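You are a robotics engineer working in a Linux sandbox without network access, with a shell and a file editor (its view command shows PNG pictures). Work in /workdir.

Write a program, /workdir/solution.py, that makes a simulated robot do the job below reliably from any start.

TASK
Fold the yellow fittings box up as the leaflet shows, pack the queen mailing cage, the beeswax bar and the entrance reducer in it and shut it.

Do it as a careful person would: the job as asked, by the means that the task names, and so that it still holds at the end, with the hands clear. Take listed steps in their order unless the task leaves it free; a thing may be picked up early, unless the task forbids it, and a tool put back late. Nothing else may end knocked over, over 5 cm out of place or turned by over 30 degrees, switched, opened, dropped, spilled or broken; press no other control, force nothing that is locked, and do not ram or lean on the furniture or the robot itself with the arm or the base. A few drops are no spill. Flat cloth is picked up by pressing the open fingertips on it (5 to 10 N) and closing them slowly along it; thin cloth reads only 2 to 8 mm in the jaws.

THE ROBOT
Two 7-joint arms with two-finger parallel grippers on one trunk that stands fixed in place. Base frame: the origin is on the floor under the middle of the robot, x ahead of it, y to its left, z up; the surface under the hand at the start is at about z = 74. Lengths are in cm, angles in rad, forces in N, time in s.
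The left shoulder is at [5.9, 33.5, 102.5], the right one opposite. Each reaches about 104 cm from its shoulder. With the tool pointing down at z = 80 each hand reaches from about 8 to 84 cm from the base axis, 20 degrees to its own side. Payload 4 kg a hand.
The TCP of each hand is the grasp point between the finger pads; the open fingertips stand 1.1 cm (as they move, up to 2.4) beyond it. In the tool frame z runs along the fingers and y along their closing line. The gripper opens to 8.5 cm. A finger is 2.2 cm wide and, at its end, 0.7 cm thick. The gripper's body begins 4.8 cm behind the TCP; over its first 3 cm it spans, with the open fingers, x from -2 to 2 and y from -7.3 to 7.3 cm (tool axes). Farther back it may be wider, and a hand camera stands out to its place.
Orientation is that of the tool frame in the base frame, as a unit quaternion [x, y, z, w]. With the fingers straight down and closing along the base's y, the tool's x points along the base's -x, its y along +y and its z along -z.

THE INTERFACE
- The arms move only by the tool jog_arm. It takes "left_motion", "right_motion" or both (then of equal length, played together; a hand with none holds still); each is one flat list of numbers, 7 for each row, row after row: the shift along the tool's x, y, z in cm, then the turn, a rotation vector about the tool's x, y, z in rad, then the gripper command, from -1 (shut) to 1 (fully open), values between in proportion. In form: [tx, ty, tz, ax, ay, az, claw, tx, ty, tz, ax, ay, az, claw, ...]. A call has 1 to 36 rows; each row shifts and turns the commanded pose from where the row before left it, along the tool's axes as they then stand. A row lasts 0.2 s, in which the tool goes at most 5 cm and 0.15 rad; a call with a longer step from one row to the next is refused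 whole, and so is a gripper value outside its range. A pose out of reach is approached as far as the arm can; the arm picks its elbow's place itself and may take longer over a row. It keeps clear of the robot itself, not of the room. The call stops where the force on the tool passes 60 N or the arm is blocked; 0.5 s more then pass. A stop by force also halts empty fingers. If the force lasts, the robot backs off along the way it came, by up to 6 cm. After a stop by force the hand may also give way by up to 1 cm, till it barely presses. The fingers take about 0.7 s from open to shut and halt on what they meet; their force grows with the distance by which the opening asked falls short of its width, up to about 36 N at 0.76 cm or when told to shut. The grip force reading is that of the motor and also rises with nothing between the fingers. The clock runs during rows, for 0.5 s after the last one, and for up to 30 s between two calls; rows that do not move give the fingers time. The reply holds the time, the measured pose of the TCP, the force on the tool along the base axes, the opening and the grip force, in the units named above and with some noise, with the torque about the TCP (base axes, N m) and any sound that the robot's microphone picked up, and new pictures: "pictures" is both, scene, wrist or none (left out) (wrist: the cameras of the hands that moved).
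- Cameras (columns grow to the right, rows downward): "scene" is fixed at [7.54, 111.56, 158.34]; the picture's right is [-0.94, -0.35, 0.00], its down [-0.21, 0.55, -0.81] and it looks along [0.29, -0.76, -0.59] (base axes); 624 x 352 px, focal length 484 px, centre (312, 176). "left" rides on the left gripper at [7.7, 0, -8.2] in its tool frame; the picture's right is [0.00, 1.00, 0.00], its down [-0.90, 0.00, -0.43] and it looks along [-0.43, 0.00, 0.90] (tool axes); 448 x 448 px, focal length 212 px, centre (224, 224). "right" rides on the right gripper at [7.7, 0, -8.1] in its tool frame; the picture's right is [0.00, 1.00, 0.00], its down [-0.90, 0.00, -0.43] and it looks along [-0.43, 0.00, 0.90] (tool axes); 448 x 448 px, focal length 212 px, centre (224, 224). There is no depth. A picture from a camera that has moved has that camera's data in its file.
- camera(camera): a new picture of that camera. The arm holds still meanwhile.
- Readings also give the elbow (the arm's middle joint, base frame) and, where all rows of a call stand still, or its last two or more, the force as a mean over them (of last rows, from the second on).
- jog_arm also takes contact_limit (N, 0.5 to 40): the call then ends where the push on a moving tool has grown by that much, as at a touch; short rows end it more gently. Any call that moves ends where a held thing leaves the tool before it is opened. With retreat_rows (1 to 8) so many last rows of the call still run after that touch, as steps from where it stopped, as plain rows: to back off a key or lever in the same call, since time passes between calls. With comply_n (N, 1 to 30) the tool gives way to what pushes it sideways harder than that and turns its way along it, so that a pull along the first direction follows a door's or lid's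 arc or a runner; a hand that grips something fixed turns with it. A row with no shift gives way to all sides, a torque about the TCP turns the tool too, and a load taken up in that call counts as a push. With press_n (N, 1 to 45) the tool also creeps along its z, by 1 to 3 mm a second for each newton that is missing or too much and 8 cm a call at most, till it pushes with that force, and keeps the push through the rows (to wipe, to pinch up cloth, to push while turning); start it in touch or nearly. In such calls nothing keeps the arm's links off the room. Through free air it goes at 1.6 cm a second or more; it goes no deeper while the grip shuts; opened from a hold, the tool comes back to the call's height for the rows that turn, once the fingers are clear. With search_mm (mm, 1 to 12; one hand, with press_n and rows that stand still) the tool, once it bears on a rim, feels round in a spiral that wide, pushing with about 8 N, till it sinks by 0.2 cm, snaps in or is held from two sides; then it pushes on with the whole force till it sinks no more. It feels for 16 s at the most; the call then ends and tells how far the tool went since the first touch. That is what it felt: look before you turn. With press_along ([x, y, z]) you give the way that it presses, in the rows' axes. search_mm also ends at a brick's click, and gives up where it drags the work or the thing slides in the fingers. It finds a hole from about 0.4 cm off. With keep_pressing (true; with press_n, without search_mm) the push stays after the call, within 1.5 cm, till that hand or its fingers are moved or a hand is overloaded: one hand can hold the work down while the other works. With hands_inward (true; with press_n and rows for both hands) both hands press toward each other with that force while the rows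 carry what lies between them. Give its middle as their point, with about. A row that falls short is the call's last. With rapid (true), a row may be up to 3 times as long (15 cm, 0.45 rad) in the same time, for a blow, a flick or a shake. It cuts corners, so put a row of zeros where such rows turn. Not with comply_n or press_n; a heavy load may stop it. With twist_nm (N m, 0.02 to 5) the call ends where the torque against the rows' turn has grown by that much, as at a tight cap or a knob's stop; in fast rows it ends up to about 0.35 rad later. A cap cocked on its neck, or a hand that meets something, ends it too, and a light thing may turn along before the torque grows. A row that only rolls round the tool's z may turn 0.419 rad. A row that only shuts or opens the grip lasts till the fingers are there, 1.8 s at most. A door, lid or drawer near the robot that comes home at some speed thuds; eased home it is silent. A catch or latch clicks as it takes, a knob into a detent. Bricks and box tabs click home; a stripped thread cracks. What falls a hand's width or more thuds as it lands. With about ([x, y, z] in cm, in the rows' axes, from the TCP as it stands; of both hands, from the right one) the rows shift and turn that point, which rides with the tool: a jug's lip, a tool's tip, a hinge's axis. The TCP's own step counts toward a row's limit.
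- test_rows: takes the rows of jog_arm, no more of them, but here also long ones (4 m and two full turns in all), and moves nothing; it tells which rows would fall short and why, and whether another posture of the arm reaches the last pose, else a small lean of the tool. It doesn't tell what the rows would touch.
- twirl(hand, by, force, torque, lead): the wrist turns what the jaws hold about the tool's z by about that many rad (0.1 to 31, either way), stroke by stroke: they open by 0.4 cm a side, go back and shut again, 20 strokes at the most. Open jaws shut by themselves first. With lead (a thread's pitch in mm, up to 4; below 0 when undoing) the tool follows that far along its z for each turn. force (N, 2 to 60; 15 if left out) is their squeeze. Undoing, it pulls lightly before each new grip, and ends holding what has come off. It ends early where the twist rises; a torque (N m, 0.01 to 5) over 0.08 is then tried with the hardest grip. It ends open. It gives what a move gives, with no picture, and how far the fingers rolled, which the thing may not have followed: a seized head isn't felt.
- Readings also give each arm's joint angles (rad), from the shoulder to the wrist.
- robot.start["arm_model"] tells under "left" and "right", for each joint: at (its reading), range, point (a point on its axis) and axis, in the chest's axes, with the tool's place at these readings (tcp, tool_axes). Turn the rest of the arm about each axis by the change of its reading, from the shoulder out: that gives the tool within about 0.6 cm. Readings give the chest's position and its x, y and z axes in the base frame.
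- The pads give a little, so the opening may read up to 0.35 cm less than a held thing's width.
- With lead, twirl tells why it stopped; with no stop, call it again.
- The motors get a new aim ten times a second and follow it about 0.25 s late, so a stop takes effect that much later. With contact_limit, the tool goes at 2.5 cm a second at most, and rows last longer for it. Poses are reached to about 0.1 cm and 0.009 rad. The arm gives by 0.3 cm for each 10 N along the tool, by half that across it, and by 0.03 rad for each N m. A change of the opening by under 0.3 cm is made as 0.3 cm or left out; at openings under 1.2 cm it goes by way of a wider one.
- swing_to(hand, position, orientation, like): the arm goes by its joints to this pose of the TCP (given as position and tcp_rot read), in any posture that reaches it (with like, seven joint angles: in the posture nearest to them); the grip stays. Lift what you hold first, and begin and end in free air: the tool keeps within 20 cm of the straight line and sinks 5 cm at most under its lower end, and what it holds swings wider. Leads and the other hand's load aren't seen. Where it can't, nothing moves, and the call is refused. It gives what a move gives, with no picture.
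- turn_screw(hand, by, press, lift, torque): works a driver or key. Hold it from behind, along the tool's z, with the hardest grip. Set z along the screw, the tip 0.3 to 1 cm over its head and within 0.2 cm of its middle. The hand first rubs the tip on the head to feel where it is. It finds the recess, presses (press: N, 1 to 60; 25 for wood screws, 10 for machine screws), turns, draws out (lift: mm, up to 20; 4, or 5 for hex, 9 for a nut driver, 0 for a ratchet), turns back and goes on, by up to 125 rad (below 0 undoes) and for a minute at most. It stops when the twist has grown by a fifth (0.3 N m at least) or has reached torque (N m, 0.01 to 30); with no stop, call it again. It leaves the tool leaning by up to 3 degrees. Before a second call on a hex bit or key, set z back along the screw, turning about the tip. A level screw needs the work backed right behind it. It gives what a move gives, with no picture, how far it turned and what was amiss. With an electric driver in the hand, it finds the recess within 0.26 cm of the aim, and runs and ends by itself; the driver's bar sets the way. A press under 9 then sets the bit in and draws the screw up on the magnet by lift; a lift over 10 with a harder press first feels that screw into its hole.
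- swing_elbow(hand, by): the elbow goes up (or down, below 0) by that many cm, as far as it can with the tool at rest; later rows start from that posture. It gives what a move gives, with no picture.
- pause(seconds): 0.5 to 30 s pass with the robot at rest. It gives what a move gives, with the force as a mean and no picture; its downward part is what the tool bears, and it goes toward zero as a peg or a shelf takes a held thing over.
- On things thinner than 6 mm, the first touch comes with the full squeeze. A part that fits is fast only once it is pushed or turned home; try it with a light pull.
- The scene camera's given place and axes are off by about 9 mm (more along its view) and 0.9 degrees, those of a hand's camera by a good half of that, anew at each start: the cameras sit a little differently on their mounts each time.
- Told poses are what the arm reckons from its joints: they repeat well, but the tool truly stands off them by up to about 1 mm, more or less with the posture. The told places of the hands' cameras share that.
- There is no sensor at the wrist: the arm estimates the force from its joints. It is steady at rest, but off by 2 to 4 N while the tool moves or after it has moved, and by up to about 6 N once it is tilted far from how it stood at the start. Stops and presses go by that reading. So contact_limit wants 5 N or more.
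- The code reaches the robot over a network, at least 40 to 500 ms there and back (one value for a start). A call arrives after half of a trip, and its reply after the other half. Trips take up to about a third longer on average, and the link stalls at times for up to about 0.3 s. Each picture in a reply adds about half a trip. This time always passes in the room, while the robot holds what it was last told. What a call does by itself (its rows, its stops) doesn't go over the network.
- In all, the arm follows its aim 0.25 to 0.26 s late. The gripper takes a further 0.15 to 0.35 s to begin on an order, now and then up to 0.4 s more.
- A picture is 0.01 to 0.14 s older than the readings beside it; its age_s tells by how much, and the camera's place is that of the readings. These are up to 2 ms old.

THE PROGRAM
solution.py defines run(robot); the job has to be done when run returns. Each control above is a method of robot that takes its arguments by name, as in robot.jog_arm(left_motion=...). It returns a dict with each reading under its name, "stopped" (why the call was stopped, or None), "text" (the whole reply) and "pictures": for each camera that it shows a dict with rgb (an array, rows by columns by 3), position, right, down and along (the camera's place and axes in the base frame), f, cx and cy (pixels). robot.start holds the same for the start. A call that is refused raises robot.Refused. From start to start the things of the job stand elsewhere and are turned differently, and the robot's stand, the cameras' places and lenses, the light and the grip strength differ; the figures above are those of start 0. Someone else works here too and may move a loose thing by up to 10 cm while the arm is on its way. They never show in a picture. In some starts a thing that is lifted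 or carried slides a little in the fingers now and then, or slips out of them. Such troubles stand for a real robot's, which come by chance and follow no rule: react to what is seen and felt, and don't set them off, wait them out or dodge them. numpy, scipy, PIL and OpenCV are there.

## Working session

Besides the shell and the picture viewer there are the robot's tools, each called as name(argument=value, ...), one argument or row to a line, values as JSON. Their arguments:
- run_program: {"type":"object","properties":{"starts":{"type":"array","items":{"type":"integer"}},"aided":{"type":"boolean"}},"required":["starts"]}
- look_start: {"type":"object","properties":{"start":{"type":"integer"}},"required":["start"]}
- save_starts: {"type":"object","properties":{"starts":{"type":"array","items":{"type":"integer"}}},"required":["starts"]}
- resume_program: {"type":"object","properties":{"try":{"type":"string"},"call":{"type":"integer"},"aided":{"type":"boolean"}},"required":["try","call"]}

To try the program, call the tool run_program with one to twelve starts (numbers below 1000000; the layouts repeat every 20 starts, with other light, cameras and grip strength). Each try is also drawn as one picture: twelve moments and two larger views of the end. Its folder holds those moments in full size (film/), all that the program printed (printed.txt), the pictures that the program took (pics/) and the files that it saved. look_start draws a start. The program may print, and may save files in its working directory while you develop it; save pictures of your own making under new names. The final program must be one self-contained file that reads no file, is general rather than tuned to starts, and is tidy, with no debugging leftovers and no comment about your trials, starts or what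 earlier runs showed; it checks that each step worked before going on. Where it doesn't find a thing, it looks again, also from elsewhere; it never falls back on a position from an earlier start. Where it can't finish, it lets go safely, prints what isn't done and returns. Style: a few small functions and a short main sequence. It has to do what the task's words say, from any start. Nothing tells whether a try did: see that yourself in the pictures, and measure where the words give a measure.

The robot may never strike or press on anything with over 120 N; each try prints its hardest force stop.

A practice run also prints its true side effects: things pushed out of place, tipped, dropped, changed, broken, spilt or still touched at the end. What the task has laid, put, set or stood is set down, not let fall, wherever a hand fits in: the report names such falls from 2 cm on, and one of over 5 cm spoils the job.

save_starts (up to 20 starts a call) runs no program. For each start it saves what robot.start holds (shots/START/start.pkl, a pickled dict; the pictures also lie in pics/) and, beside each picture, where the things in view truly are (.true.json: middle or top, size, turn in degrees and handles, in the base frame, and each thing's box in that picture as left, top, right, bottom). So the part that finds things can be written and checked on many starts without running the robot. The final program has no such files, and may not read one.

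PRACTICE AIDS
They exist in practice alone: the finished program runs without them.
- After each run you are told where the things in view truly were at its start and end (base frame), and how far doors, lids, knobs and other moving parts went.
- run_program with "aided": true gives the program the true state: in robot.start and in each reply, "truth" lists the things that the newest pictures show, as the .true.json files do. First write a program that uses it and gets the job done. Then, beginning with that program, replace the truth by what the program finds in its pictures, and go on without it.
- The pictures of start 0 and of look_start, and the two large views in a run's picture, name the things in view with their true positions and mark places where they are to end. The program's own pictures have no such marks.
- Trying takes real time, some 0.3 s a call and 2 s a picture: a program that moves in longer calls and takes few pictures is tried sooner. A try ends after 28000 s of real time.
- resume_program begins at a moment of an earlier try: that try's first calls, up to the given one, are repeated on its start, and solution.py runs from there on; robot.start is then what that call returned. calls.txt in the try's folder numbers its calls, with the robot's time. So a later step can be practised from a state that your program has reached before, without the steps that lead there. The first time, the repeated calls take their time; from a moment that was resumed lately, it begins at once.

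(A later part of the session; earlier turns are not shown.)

```bash
cd /workdir; ls; ls dev; cat dev/lib2.py
```

```text
dev
pics
runs
shots
solution.py
start0
fk.py
hands.py
l
lib0.py
lib1.py
lib2.py
mk
mont.py
rect.py
steps.py
import numpy as np, cv2, pickle
from scipy.spatial.transform import Rotation as Rot
np.set_printoptions(precision=2, suppress=True, linewidth=160)
L,R='left','right'
HANDS=(L,R)
def unit(v):
    v=np.asarray(v,float); return v/np.linalg.norm(v)
def rot(axis,deg): return Rot.from_rotvec(unit(axis)*np.radians(deg)).as_matrix()
def rz(d): return rot([0,0,1],d)
DOWN=np.diag([-1.,1,-1])
def ext(w): return float(np.interp(w,[0,1,2.13,4.24,6.44,7.5,8.52],[2.38,2.4,2.39,2.23,1.76,1.45,1.07]))
def log(*a):
    with open('log.txt','a') as f: print(*a,file=f)
def att(yaw,lu=0,lv=0):
    "tool attitude: yaw, and lean of the wrist towards +u / +v, degrees"
    return Rot.from_rotvec(np.radians([-lv,lu,0])).as_matrix()@rz(yaw)@DOWN
def sin(a): return np.sin(np.radians(a))
def cos(a): return np.cos(np.radians(a))
SHORT={'left side':'nS','right side':'fS','left front ear':'nFE','right front ear':'fFE','left back ear':'nBE','right back ear':'fBE','front wall':'FW','wall top':'WT','inner wall':'IW','back wall':'BW','lid':'LID','lid flap':'FL','left lid wing':'nW','right lid wing':'fW'}
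class Bot:
    def __init__(s,robot):
        s.r=robot; s.last=robot.start
        s.cmd={h:s.pose(h) for h in HANDS}
        s.w={h:s.last[h+'_grip_width'] for h in HANDS}
        s.truth={}; s.note(); s.n=0; s.O=np.array([0,0,74.]); s.B=np.eye(3); s.yaw0=0
    def loc(s,p): return s.B.T@(np.array(p)-s.O)
    def note(s):
        s.new=[]
        for t in s.last.get('truth',[]) or []:
            n=t['name'].replace('yellow fittings box','').strip() or 'box'; s.truth[n]=t; s.new.append(n)
    def pose(s,h):
        return np.array(s.last[h+'_position'],float),Rot.from_quat(s.last[h+'_tcp_rot']).as_matrix()
    def rows(s,h,way,step,ang):
        p0,R0=s.cmd[h]; out=[]
        for p,Q,w in way:
            rv=Rot.from_matrix(R0.T@Q).as_rotvec()
            n=int(max(1,np.ceil(np.linalg.norm(p-p0)/step),np.ceil(np.linalg.norm(rv)/ang)))
            out+=[(p0+(p-p0)*k/n,R0@Rot.from_rotvec(rv*k/n).as_matrix(),w) for k in range(1,n+1)]
            p0,R0=p,Q
        return out
    def flat(s,h,poses):
        p0,R0=s.cmd[h]; out=[]
        for p,Q,w in poses:
            out+=[*(R0.T@(p-p0)),*Rot.from_matrix(R0.T@Q).as_rotvec(),np.clip(w/4.26-1,-1,1)]; p0,R0=p,Q
        return [float(v) for v in out]
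    def path(s,h,way,step=4.0,ang=0.14,tag='',show=None,**kw):
        poses=s.rows(h,way,step,ang); text=''
        while poses:
            part,poses=poses[:36],poses[36:]
            k=dict(kw)
            if show and not poses: k['pictures']=show
            s.last=s.r.jog_arm(**{h+'_motion':s.flat(h,part)},**k); s.n+=1
            s.cmd[h]=part[-1][:2]; s.w[h]=part[-1][2]
            st=s.last['stopped']
            if 'click' in s.last['text'].lower() or 'sound' in s.last['text'].lower() or 'heard' in s.last['text'].lower(): log('   TEXT',[l for l in s.last['text'].split('\n') if 'click' in l.lower() or 'sound' in l.lower() or 'heard' in l.lower()])
            if st:
                row=int(st.split('row ')[1].split()[0].strip(':,')) if 'row ' in st else len(part)
                row=min(row,len(part))
                if 'held thing left' in st:
                    s.cmd[h]=s.pose(h); poses=s.rows(h,part[row-1:]+poses,step,ang); continue
                s.cmd[h]=(s.pose(h)[0],part[row-1][1]) if 'as was asked' in st else s.pose(h)
                if 'as was asked' not in st: log('   STOP',st)
                break
        q,Q=s.pose(h); p,Rc=s.cmd[h]
        if tag: log(s.n,tag,h[0],'tip',s.loc(q+Q[:,2]*ext(s.last[h+'_grip_width'])),'err',s.B.T@(q-p),'%.3f'%Rot.from_matrix(Q.T@Rc).magnitude(),'F',np.round(s.B.T@s.last[h+'_force'],1),'w',s.last[h+'_grip_width'],'touch' if s.last['stopped'] else '','elb',np.round(s.last[h+'_elbow']))
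        if 'press_n' in kw: s.cmd[h]=(q,Rc)
        s.note()
        if show: s.state()
        return s.last
    def sync(s,look=None):
        if look: s.last={**s.last,**s.r.camera(camera=look)}; s.note(); s.n+=1
        t=s.truth['box']
        A=[];Bp=[]
        for n,q in (('box',(0,0)),('back wall',(0,7.65)),('front wall',(0,-7.65)),('left side',(-8.65,0)),('right side',(8.65,0))):
            if n in s.new:
                A.append(q); Bp.append(s.truth[n]['centre' if n=='box' else 'pivot'][:2])
        A=np.array(A,float);Bp=np.array(Bp); yaw=t['yaw']
        if len(A)>2:
            a=A-A.mean(0); c=Bp-Bp.mean(0); yaw=np.degrees(np.arctan2((a[:,0]*c[:,1]-a[:,1]*c[:,0]).sum(),(a*c).sum()))
        s.yaw0=yaw; s.B=rz(yaw); s.O=np.array([*(Bp.mean(0)-s.B[:2,:2]@A.mean(0)),74.]) if len(A) else np.array([*t['centre'][:2],74.])
        log('  sync',s.O,'%.1f'%yaw,len(A))
    def tip(s,p,A,w,off=(0,0,0)):
        Rw=s.B@A
        return (s.O+s.B@np.array(p,float)-Rw@(np.array(off,float)+[0,0,ext(w)]),Rw,w)
    def state(s,tag=''):
        t=s.truth['box']
        log('      ',tag,'box',np.round(s.loc(t['centre']),1),t['yaw'],t['tilt'],' '.join('%s=%.0f'%(SHORT[n],s.truth[n]['now']) for n in SHORT if n in s.new and abs(s.truth[n]['now'])>0.9))
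    def yaw(s,h):
        x=s.cmd[h][1]; z=x[:,2]; ax=np.cross(z,[0,0,-1]); a=np.arcsin(np.clip(np.linalg.norm(ax),0,1))
        x=Rot.from_rotvec(ax/(np.linalg.norm(ax)+1e-9)*a).as_matrix()@x[:,0]
        y=np.degrees(np.arctan2(-x[1],-x[0]))
        q7=np.degrees(s.last[h+'_joint angles'][6])
        guess=(139-q7) if h==L else -(143-q7)
        return y+360*np.round((guess-y)/360)
    def travel(s,h,goal,yaw,height=14,**kw):
        "up, across with the wrist turned the way its joint allows, and down to goal"
        p0,R0=s.cmd[h]; p1,R1,w=goal; y0=s.yaw(h); y1=yaw+s.yaw0
        T0=Rot.from_matrix(R0@(rz(y0)@DOWN).T).as_rotvec(); T1=Rot.from_matrix(R1@(rz(y1)@DOWN).T).as_rotvec()
        a=np.array([*p0[:2],max(p0[2],74+height)]); c=np.array([*p1[:2],max(p1[2],74+height)])
        way=[(a,R0,s.w[h])]
        n=int(max(abs(y1-y0)/7.5,np.linalg.norm(c-a)/4,1))+1
        for k in range(1,n+1):
            f=k/n; way.append((a+(c-a)*f,Rot.from_rotvec(T0+(T1-T0)*f).as_matrix()@rz(y0+(y1-y0)*f)@DOWN,w))
        r=s.path(h,way+[goal],ang=0.149,**kw)
        q,Q=s.pose(h)
        if np.linalg.norm(q-p1)>0.2 or Rot.from_matrix(Q.T@R1).magnitude()>0.02:
            log('  TRAVEL off',h,q-p1,Rot.from_matrix(Q.T@R1).magnitude(),s.last[h+'_joint angles'])
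            s.cmd[h]=(q,Q); r=s.path(h,[goal])
        else: s.cmd[h]=(p1+0.5*(q-p1),R1)
        return r
    def hold(s,h,u,v,yaw,lu=0,lv=0,w=3,force=30,z=0.3):
        A=att(yaw,lu,lv)
        off=(-1.1*np.sign(A[2,0]),0,0) if abs(A[2,0])>.1 else (0,0,0)
        s.travel(h,s.tip([u,v,z+1.0],A,w,off),yaw)
        s.press(h,[u,v,z-0.8],A,w,off,force)
    def press(s,h,p,A,w,off=(0,0,0),force=30):
        s.path(h,[s.tip(p,A,w,off)],step=.25,contact_limit=5)
        p,Q=s.cmd[h]
        s.path(h,[(p,Q,w)]*8,press_n=force,keep_pressing=True,press_along=[float(x) for x in Q.T@[0,0,-1]],tag='hold')
    def elbow(s,h,by=10):
        e=s.last[h+'_elbow']; s.last=s.r.swing_elbow(hand=h,by=by); s.cmd[h]=s.pose(h); log('  elbow',h,e,s.last[h+'_elbow'],s.last[h+'_joint angles'])
    def release(s,h,up=12):
        q,Q=s.pose(h); s.cmd[h]=(q,Q)
        s.path(h,[(q+[0,0,1.5],Q,s.w[h])],step=0.5)
        s.path(h,[(q+[0,0,up],Q,s.w[h])]); s.cmd[h]=s.pose(h)
    def park(s,h):
        s.travel(h,s.tip([0,30 if h==L else -26,22],att(0),s.w[h]),0)
```

```bash
cd /workdir; cat dev/steps.py; cat dev/mk dev/l dev/mont.py dev/rect.py
```

```text
def lift_flat(b,h,hinge,out,width,yaw,w=3,top=70,bite=1.35,show=None):
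    hinge=np.array([*hinge,0.]); out=np.array([*out,0.]); A=att(yaw)
    off=(-1.1*np.sign(A[:,0]@out),0,0)
    T=lambda r,z:b.tip(hinge+out*r+[0,0,z],A,w,off)
    b.travel(h,T(width+1,0.8),yaw)
    b.path(h,[T(width+1,-0.6)],step=.2,contact_limit=5,tag='table')
    z0=b.loc(b.pose(h)[0])[2]-ext(w)
    b.path(h,[T(width-bite,z0)],step=.4,tag='bite')
    arc=[T((width-bite+a/70*0.4)*cos(a),z0+(width-bite+a/70*0.4)*sin(a)) for a in np.arange(10,top+1,10)]
    b.path(h,arc,step=.8,tag='lift',show=show)
    b.path(h,[T((width+.8)*cos(top),(width+.8)*sin(top)),T(width+1.5,(width+.8)*sin(top))],step=1,show='wrist')
    return T
def sweep(T,width,a0,a1,r):
    way=[]
    for a in np.linspace(a0,a1,int(abs(a1-a0)/7)+2):
        if a<=90: way.append(T(width*cos(a)+0.15,min(r-0.2,width*sin(a)-1.3)))
        else: way.append(T(r*cos(a)+0.15*sin(a),0.15+r*sin(a)-0.15*cos(a)))
    return way
def side(b,s):
    folder,holder=(R,L) if s<0 else (L,R)
    b.hold(holder,-s*5.5,0,180 if s<0 else 0)
    b.sync(holder)
    yaw=0 if s<0 else 180
    T=lift_flat(b,folder,(s*8.65,0),(s,0),4.8,yaw)
    b.sync()
    b.path(folder,[T(6.3,0.8)])
    b.path(folder,sweep(T,4.8,25,150,4.1),tag='over',show='wrist')
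    r,z=-3.9,1.6
    for k in range(12):
        b.path(folder,[T(r,z)],step=.3,tag='press',show='wrist')
        tip=b.loc(b.pose(folder)[0])[2]-ext(3)
        if tip<1.85: break
        dz=np.clip(tip-1.8,.15,.4); z-=dz; r-=dz*.4
    b.path(folder,sweep(T,4.8,150,75,4.1)+[T(3,3.9),T(3,9)],show='both')
    b.release(holder)
def ear(b,h,s,e,yaw,over=163):
    wide=(1.1,0.8) if yaw%180==0 else (0.8,1.1)
    def F(t,z=1.3,r=4.0,lean=10):
        d=0.15+wide[0]*abs(cos(t))+wide[1]*abs(sin(t))
        a,c=r*sin(t)-d*cos(t),r*cos(t)+d*sin(t)
        return b.tip([s*(8.65-a),e*(7.32+c),z],att(yaw,s*lean*cos(t),e*lean*sin(t)),0)
    b.travel(h,F(-62,7),yaw)
    b.path(h,[F(-62)])
    b.path(h,[F(t) for t in range(-50,91,10)],tag='ear90',show='wrist')
    b.path(h,[F(t) for t in np.linspace(100,over,8)],tag='earmax',show='wrist')
    b.path(h,[F(t) for t in np.linspace(over,65,8)]+[F(65,8)],tag='free',show='wrist')
def front(b):
    T=lift_flat(b,R,(0,-7.65),(0,-1),10.0,-90,bite=0.9,top=60)
    b.sync()
def chain(fw,wt,iw,d):
    a,c,e=fw,fw+wt,fw+wt+iw
    return np.array([-7.65-4.81*cos(a)-.67*cos(c)-d*cos(e)-.15*sin(e),.15+4.81*sin(a)+.67*sin(c)+d*sin(e)-.15*cos(e)])
def roll(b,yaw=-180,lam=40,u=4.5):
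    k=np.sign(att(yaw)[1,1])
    def F(p,lean,w,face=0): return b.tip([u,*p],att(yaw,0,-lean),w,(0,k*(w/2+face),0))
    b.travel(R,F((-19.5,1.4),lam,0,.7),yaw,tag='down')
    b.path(R,[F((-15.3,1.4),lam,0,.7)],step=1,tag='under',show='wrist')
    way=[]
    for f in np.linspace(0,1,10):
        p=chain(11+77*f,12+10*f,1+5*f,3.2); way.append(F(p,lam,np.interp(p[1],[5,8],[0,5.35]),.7))
    b.path(R,way,step=1,tag='raise',show='wrist')
    b.path(R,[F(chain(90,wt,iw,3.3),lam,5.35,np.interp(wt,[35,60],[.5,0])) for wt,iw in ((35,10),(48,16),(60,24))],step=.4,tag='t84',show='wrist')
    for grp in (((65,35),(65,53)),((66,69),),((68,82),(70,92),(75,97),(80,100))):
        way=[]
        for wt,iw in grp:
            p=chain(90,wt,iw,3.3); d=p-[-7.8,min(2.4,p[1])]; lean=max(0,np.degrees(np.arctan2(d[1],d[0])))
            way.append(F(p,lean,np.hypot(*d)))
        b.path(R,way,step=.3,ang=.05,tag='t%d'%(wt+iw),show='wrist')
    b.path(R,way[-1:]*3,tag='still',show='wrist')
def seat(b,u=-6):
    b.release(L,6)
    B=att(0,-14,12); off=(1.1,0,0)
    b.travel(L,b.tip([u,-7.0,6.6],B,0,off),0,height=10,tag='above',show='both')
    b.path(L,[b.tip([u,-7.0,4.6],B,0,off)],step=.25,contact_limit=6,tag='touch',show='wrist')
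    for f in (8,14,20,30):
        p,Q=b.cmd[L]
        r=b.path(L,[(p,Q,0)]*6,press_n=f,keep_pressing=True,press_along=[float(x) for x in Q.T@[0,0,-1]],tag='press',show='both')
        log([l for l in r['text'].split('\n') if not l.startswith(('left_','right_','chest','time','left joints','right joints'))][:6])
    b.release(L,6)
def txt(r): log([l for l in r['text'].split('\n') if not l.startswith(('left_','right_','chest','time','left joints','right joints'))][:6])
def clamp(b,u=0,yaw=-180):
    A=att(yaw)
    b.travel(R,b.tip([u,-7.32,7],A,3.5),yaw,height=9)
    b.path(R,[b.tip([u,-7.32,2.2],A,3.5)],step=2)
    b.path(R,[b.tip([u,-7.32,2.2],A,0)]*5,tag='clamp',show='wrist')
def unclamp(b):
    p,Q=b.cmd[R]
    b.path(R,[(p,Q,3.5)]*4+[(p+[0,0,8],Q,3.5)])
def crease(b,hinge,out,yaw,width=3.9,times=1):
    T=lift_flat(b,L,hinge,out,width,yaw,bite=1.2)
    b.sync()
    b.path(L,[T(width+1.5,0.7)])
    b.path(L,sweep(T,width,25,170,3.1)+[T(-3.2,.3),T(-3.2,-.1)],tag='over',show='wrist')
    for k in range(times-1):
        b.path(L,sweep(T,width,175,90,3.1),show='wrist')
        b.path(L,sweep(T,width,90,170,3.1)+[T(-3.2,.3),T(-3.2,-.1)],tag='over',show='wrist')
    b.path(L,sweep(T,width,175,75,3.1)+[T(2.5,3),T(2.5,8)],show='both')
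def lidpt(be,la,d):
    f=be+la
    return np.array([7.65+4.81*cos(be)+d*cos(f)+.15*sin(f),.15+4.81*sin(be)+d*sin(f)-.15*cos(f)])
def lidtip(b,be,la,d,lean,u=0,yaw=0):
    k=np.sign(att(yaw)[1,1])
    side=-1 if be+la<180-(-lean) else 1
    return b.tip([u,*lidpt(be,la,d)],att(yaw,0,lean),0,(0,-k*0.7*np.clip((180+lean-be-la)/15,0,1),0))
def lidup(b,yaw=270,width=14.44):
    A=att(yaw); off=(-1.1*np.sign(A[1,0]),0,0)
    T=lambda v,z:b.tip([0,v,z],A,3,off)
    e=12.46+width
    b.travel(L,T(e+1,0.8),yaw,height=9)
    b.path(L,[T(e+1,-0.6)],step=.2,contact_limit=5,tag='table')
    z0=b.loc(b.pose(L)[0])[2]-ext(3)
    b.path(L,[T(e-.7,z0)],step=.4,tag='bite',show='wrist')
    def E(be,la,dz,bite):
        v,z=lidpt(be,la,width); return T(v-bite,z-dz+z0)
    b.path(L,[E(0,4,0,.7),E(0,10,0,.65),E(1,18,0,.5),E(3,26,0,.3)],step=.8,tag='lift',show='wrist')
    b.path(L,[E(10,32,0.2,.2),E(20,36,.6,.1),E(32,38,1.2,0)],step=1,tag='70',show='wrist')
    b.path(L,[E(45,40,1.5,0),E(58,45,1.5,0)],step=2,tag='103',show='wrist')
    return T
def tilt(b,t):
    Q=rot([1,0,0],t); o=np.array([0,-7.8,0])
    b.path(R,[b.tip(o+Q@(np.array([0,-7.32,2.2])-o),Q@att(-180),0)],step=1,ang=.05,tag='tilt',show='wrist')
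def P(b,p,lean,u=0): return b.tip([u,*p],att(180,0,lean),0,(0,.7*np.clip(lean/15,0,1),0))
def ledge(b,lean=30,w=5,v=-8.2,force=15):
    A=att(-270,0,-lean); off=(-1.1*np.sign(A[2,0]),0,0)
    b.travel(R,b.tip([0,v,6.0],A,w,off),-270,height=10)
    b.press(R,[0,v,4.0],A,w,off,force)
def close(b):
    b.travel(L,P(b,(31,1.6),50),180,height=14,tag='behind')
    tilt(b,11)
    b.path(L,[P(b,(24.5,1.6),50)],step=2,tag='under',show='wrist')
    tilt(b,0)
    b.path(L,[P(b,lidpt(t,8,12.3),50) for t in range(10,61,10)]+[P(b,lidpt(75,8,11),50),P(b,lidpt(88,8,10),50)],step=2,tag='up',show='wrist')
    b.path(L,[P(b,lidpt(70,8,10),50),P(b,lidpt(55,8,11),50),P(b,lidpt(40,5,11.5),50)],step=2,tag='back',show='wrist')
    unclamp(b); b.sync(R)
    ledge(b); log('MARK',b.n)
    b.path(L,[P(b,lidpt(be,la,d),lean) for be,la,d,lean in ((60,8,11,50),(75,8,11,50),(90,10,9,45),(90,20,9,40),(90,30,9,35))],step=2,tag='30',show='wrist')
    for be,la,d,lean in ((90,50,9,25),(90,65,9,15),(90,73,9,10),(90,80,9,5)):
        b.path(L,[P(b,lidpt(be,la,d),lean)]*3,step=1,tag='%d,%d'%(be,la),show='wrist')
    q,Q=b.pose(R); b.cmd[R]=(q,Q); b.path(R,[(q-Q[:,2]*8,Q,5)],step=1,show='wrist')
    for be,la,d,lean in ((90,86,9,0),(90,91,9,0),(90,95,9,0)):
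        b.path(L,[P(b,lidpt(be,la,d),lean)]*3,step=1,tag='%d,%d'%(be,la),show='wrist')
    b.release(L,3); b.sync(R); b.state()
    b.release(L,12); b.r.pause(seconds=5); b.sync('scene'); b.state()
def crease2(b,hinge,out,yaw,top,width=3.9):
    T=lift_flat(b,L,hinge,out,width,yaw,bite=1.2)
    b.sync()
    b.path(L,[T(width+1.5,0.7)])
    b.path(L,sweep(T,width,25,top,3.1),tag='over',show='wrist')
    b.path(L,sweep(T,width,top,50,3.1)+[T(3.5,3),T(3.5,8)],show='wrist')
def ledge2(b,u=-3,lean=45,force=15,w=1.5):
    A=att(-180,0,-lean); k=np.sign(A[1,1]); off=(0,k*w/2,0)
    b.travel(R,b.tip([u,-7.4,6.0],A,w,off),-180,height=10)
    b.press(R,[u,-7.4,4.5],A,w,off,force)
def straddle(b,la,w,tau,u=3,a0=8,be=90):
    A=att(180,0,180-be-la-tau); k=np.sign(A[1,1])
    return b.tip([u,*lidpt(be,la,a0)],A,w,(0,k*w/2,0))
def close1(b):
    b.travel(L,P(b,(31,1.6),50),180,height=14,tag='behind')
    tilt(b,11)
    b.path(L,[P(b,(24.5,1.6),50)],step=2,tag='under',show='wrist')
    tilt(b,0)
    b.path(L,[P(b,lidpt(t,8,12.3),50) for t in range(10,61,10)]+[P(b,lidpt(75,8,11),50),P(b,lidpt(88,8,10),50)],step=2,tag='up',show='wrist')
    b.path(L,[P(b,lidpt(70,8,10),50),P(b,lidpt(55,8,11),50),P(b,lidpt(40,5,11.5),50),P(b,lidpt(40,5,11.5),50,3)],step=2,tag='back',show='wrist')
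    unclamp(b); b.sync(R)
def close2(b):
    ledge2(b); b.sync(R); log('MARK',b.n)
    b.path(L,[P(b,lidpt(be,la,d),lean,3) for be,la,d,lean in ((60,8,11,50),(75,8,10,50),(90,10,8.5,50),(90,20,8.5,50),(90,30,8.5,50),(90,40,8.5,50))],step=2,tag='40',show='wrist')
    b.path(L,[straddle(b,45,0,0)]+[straddle(b,45,w,-3) for w in np.linspace(0,8.4,9)]+[straddle(b,45,8.4,-3)]*2,tag='open',show='both')
    b.path(L,[straddle(b,52,8.4,5),straddle(b,58,8.4,17)],step=1,tag='58',show='both')
    b.path(L,[straddle(b,58,w,t) for w,t in zip(np.linspace(8.4,6.2,7),np.linspace(17,26,7))]+[straddle(b,58,6.2,26)]*2,tag='tuck',show='both')
    for la in (65,70,75,78): b.path(L,[straddle(b,la,6.2,26)]*3,step=.6,tag='%d'%la,show='wrist')
    b.path(L,[straddle(b,78,w,t) for w,t in zip(np.linspace(6.2,7.4,4),np.linspace(26,18,4))]+[straddle(b,80,7.4,8)],tag='let',show='both')
    q,Q=b.pose(R); b.cmd[R]=(q,Q); b.path(R,[(q-Q[:,2]*8,Q,1.5)],step=1,show='wrist')
    b.path(L,[straddle(b,86,7.4,-2),straddle(b,91,7.4,-8),straddle(b,94,7.4,-11)],step=.5,tag='shut',show='wrist')
    b.release(L,3); b.sync(R); b.state()
    b.release(L,12); b.sync(L); b.state(); b.r.pause(seconds=30); b.sync('scene'); b.state()
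#!/bin/bash
cd /workdir; cat dev/lib2.py dev/steps.py > solution.py; cat >> solution.py
#!/bin/bash
cat $(ls -dt /workdir/runs/* | head -1)/log.txt | cut -c1-${1:-170}
import sys,cv2,glob,numpy as np,os
run=sorted(glob.glob('/workdir/runs/*'),key=os.path.getmtime)[-1] if sys.argv[1]=='-' else glob.glob('/workdir/runs/%s*'%sys.argv[1])[0]
kind=sys.argv[2]; fs=sorted(glob.glob(run+'/pics/*_%s.png'%kind))
if len(sys.argv)>3: fs=eval('fs[%s]'%sys.argv[3]) if ':' in sys.argv[3] else [fs[int(i)] for i in sys.argv[3].split(',')]
ims=[]
for f in fs:
    im=cv2.imread(f)
    if kind=='scene':
        x0,y0,w,h=eval(sys.argv[4]) if len(sys.argv)>4 else (170,80,240,200)
        im=cv2.resize(im[y0:y0+h,x0:x0+w],(448,int(448*h/w)),interpolation=cv2.INTER_CUBIC)
    cv2.putText(im,os.path.basename(f)[:3],(5,20),0,0.7,(255,255,255),2); ims.append(im)
n=min(4,len(ims)) if len(ims)!=6 else 3
while len(ims)%n: ims.append(ims[0]*0)
cv2.imwrite('/workdir/pics/m.png',np.vstack([np.hstack(ims[i:i+n]) for i in range(0,len(ims),n)]))
print(len(fs))
import numpy as np, cv2, json
def load(f):
    c=json.load(open(f+'.json')); c={k:np.array(v) for k,v in c.items()}; c['bgr']=cv2.imread(f+'.png'); return c
def proj(c,P):
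    d=P-c['position']; z=d@c['along']
    return np.stack([c['cx']+c['f']*(d@c['right'])/z,c['cy']+c['f']*(d@c['down'])/z],-1)
def rect(c,o,ex,ey,w,h,s):
    u,v=np.meshgrid(np.arange(int(w*s))/s,np.arange(int(h*s))/s)
    uv=proj(c,o+u[...,None]*ex+v[...,None]*ey).astype(np.float32)
    return cv2.remap(c['bgr'],uv[...,0]-0.5,uv[...,1]-0.5,cv2.INTER_CUBIC)
```

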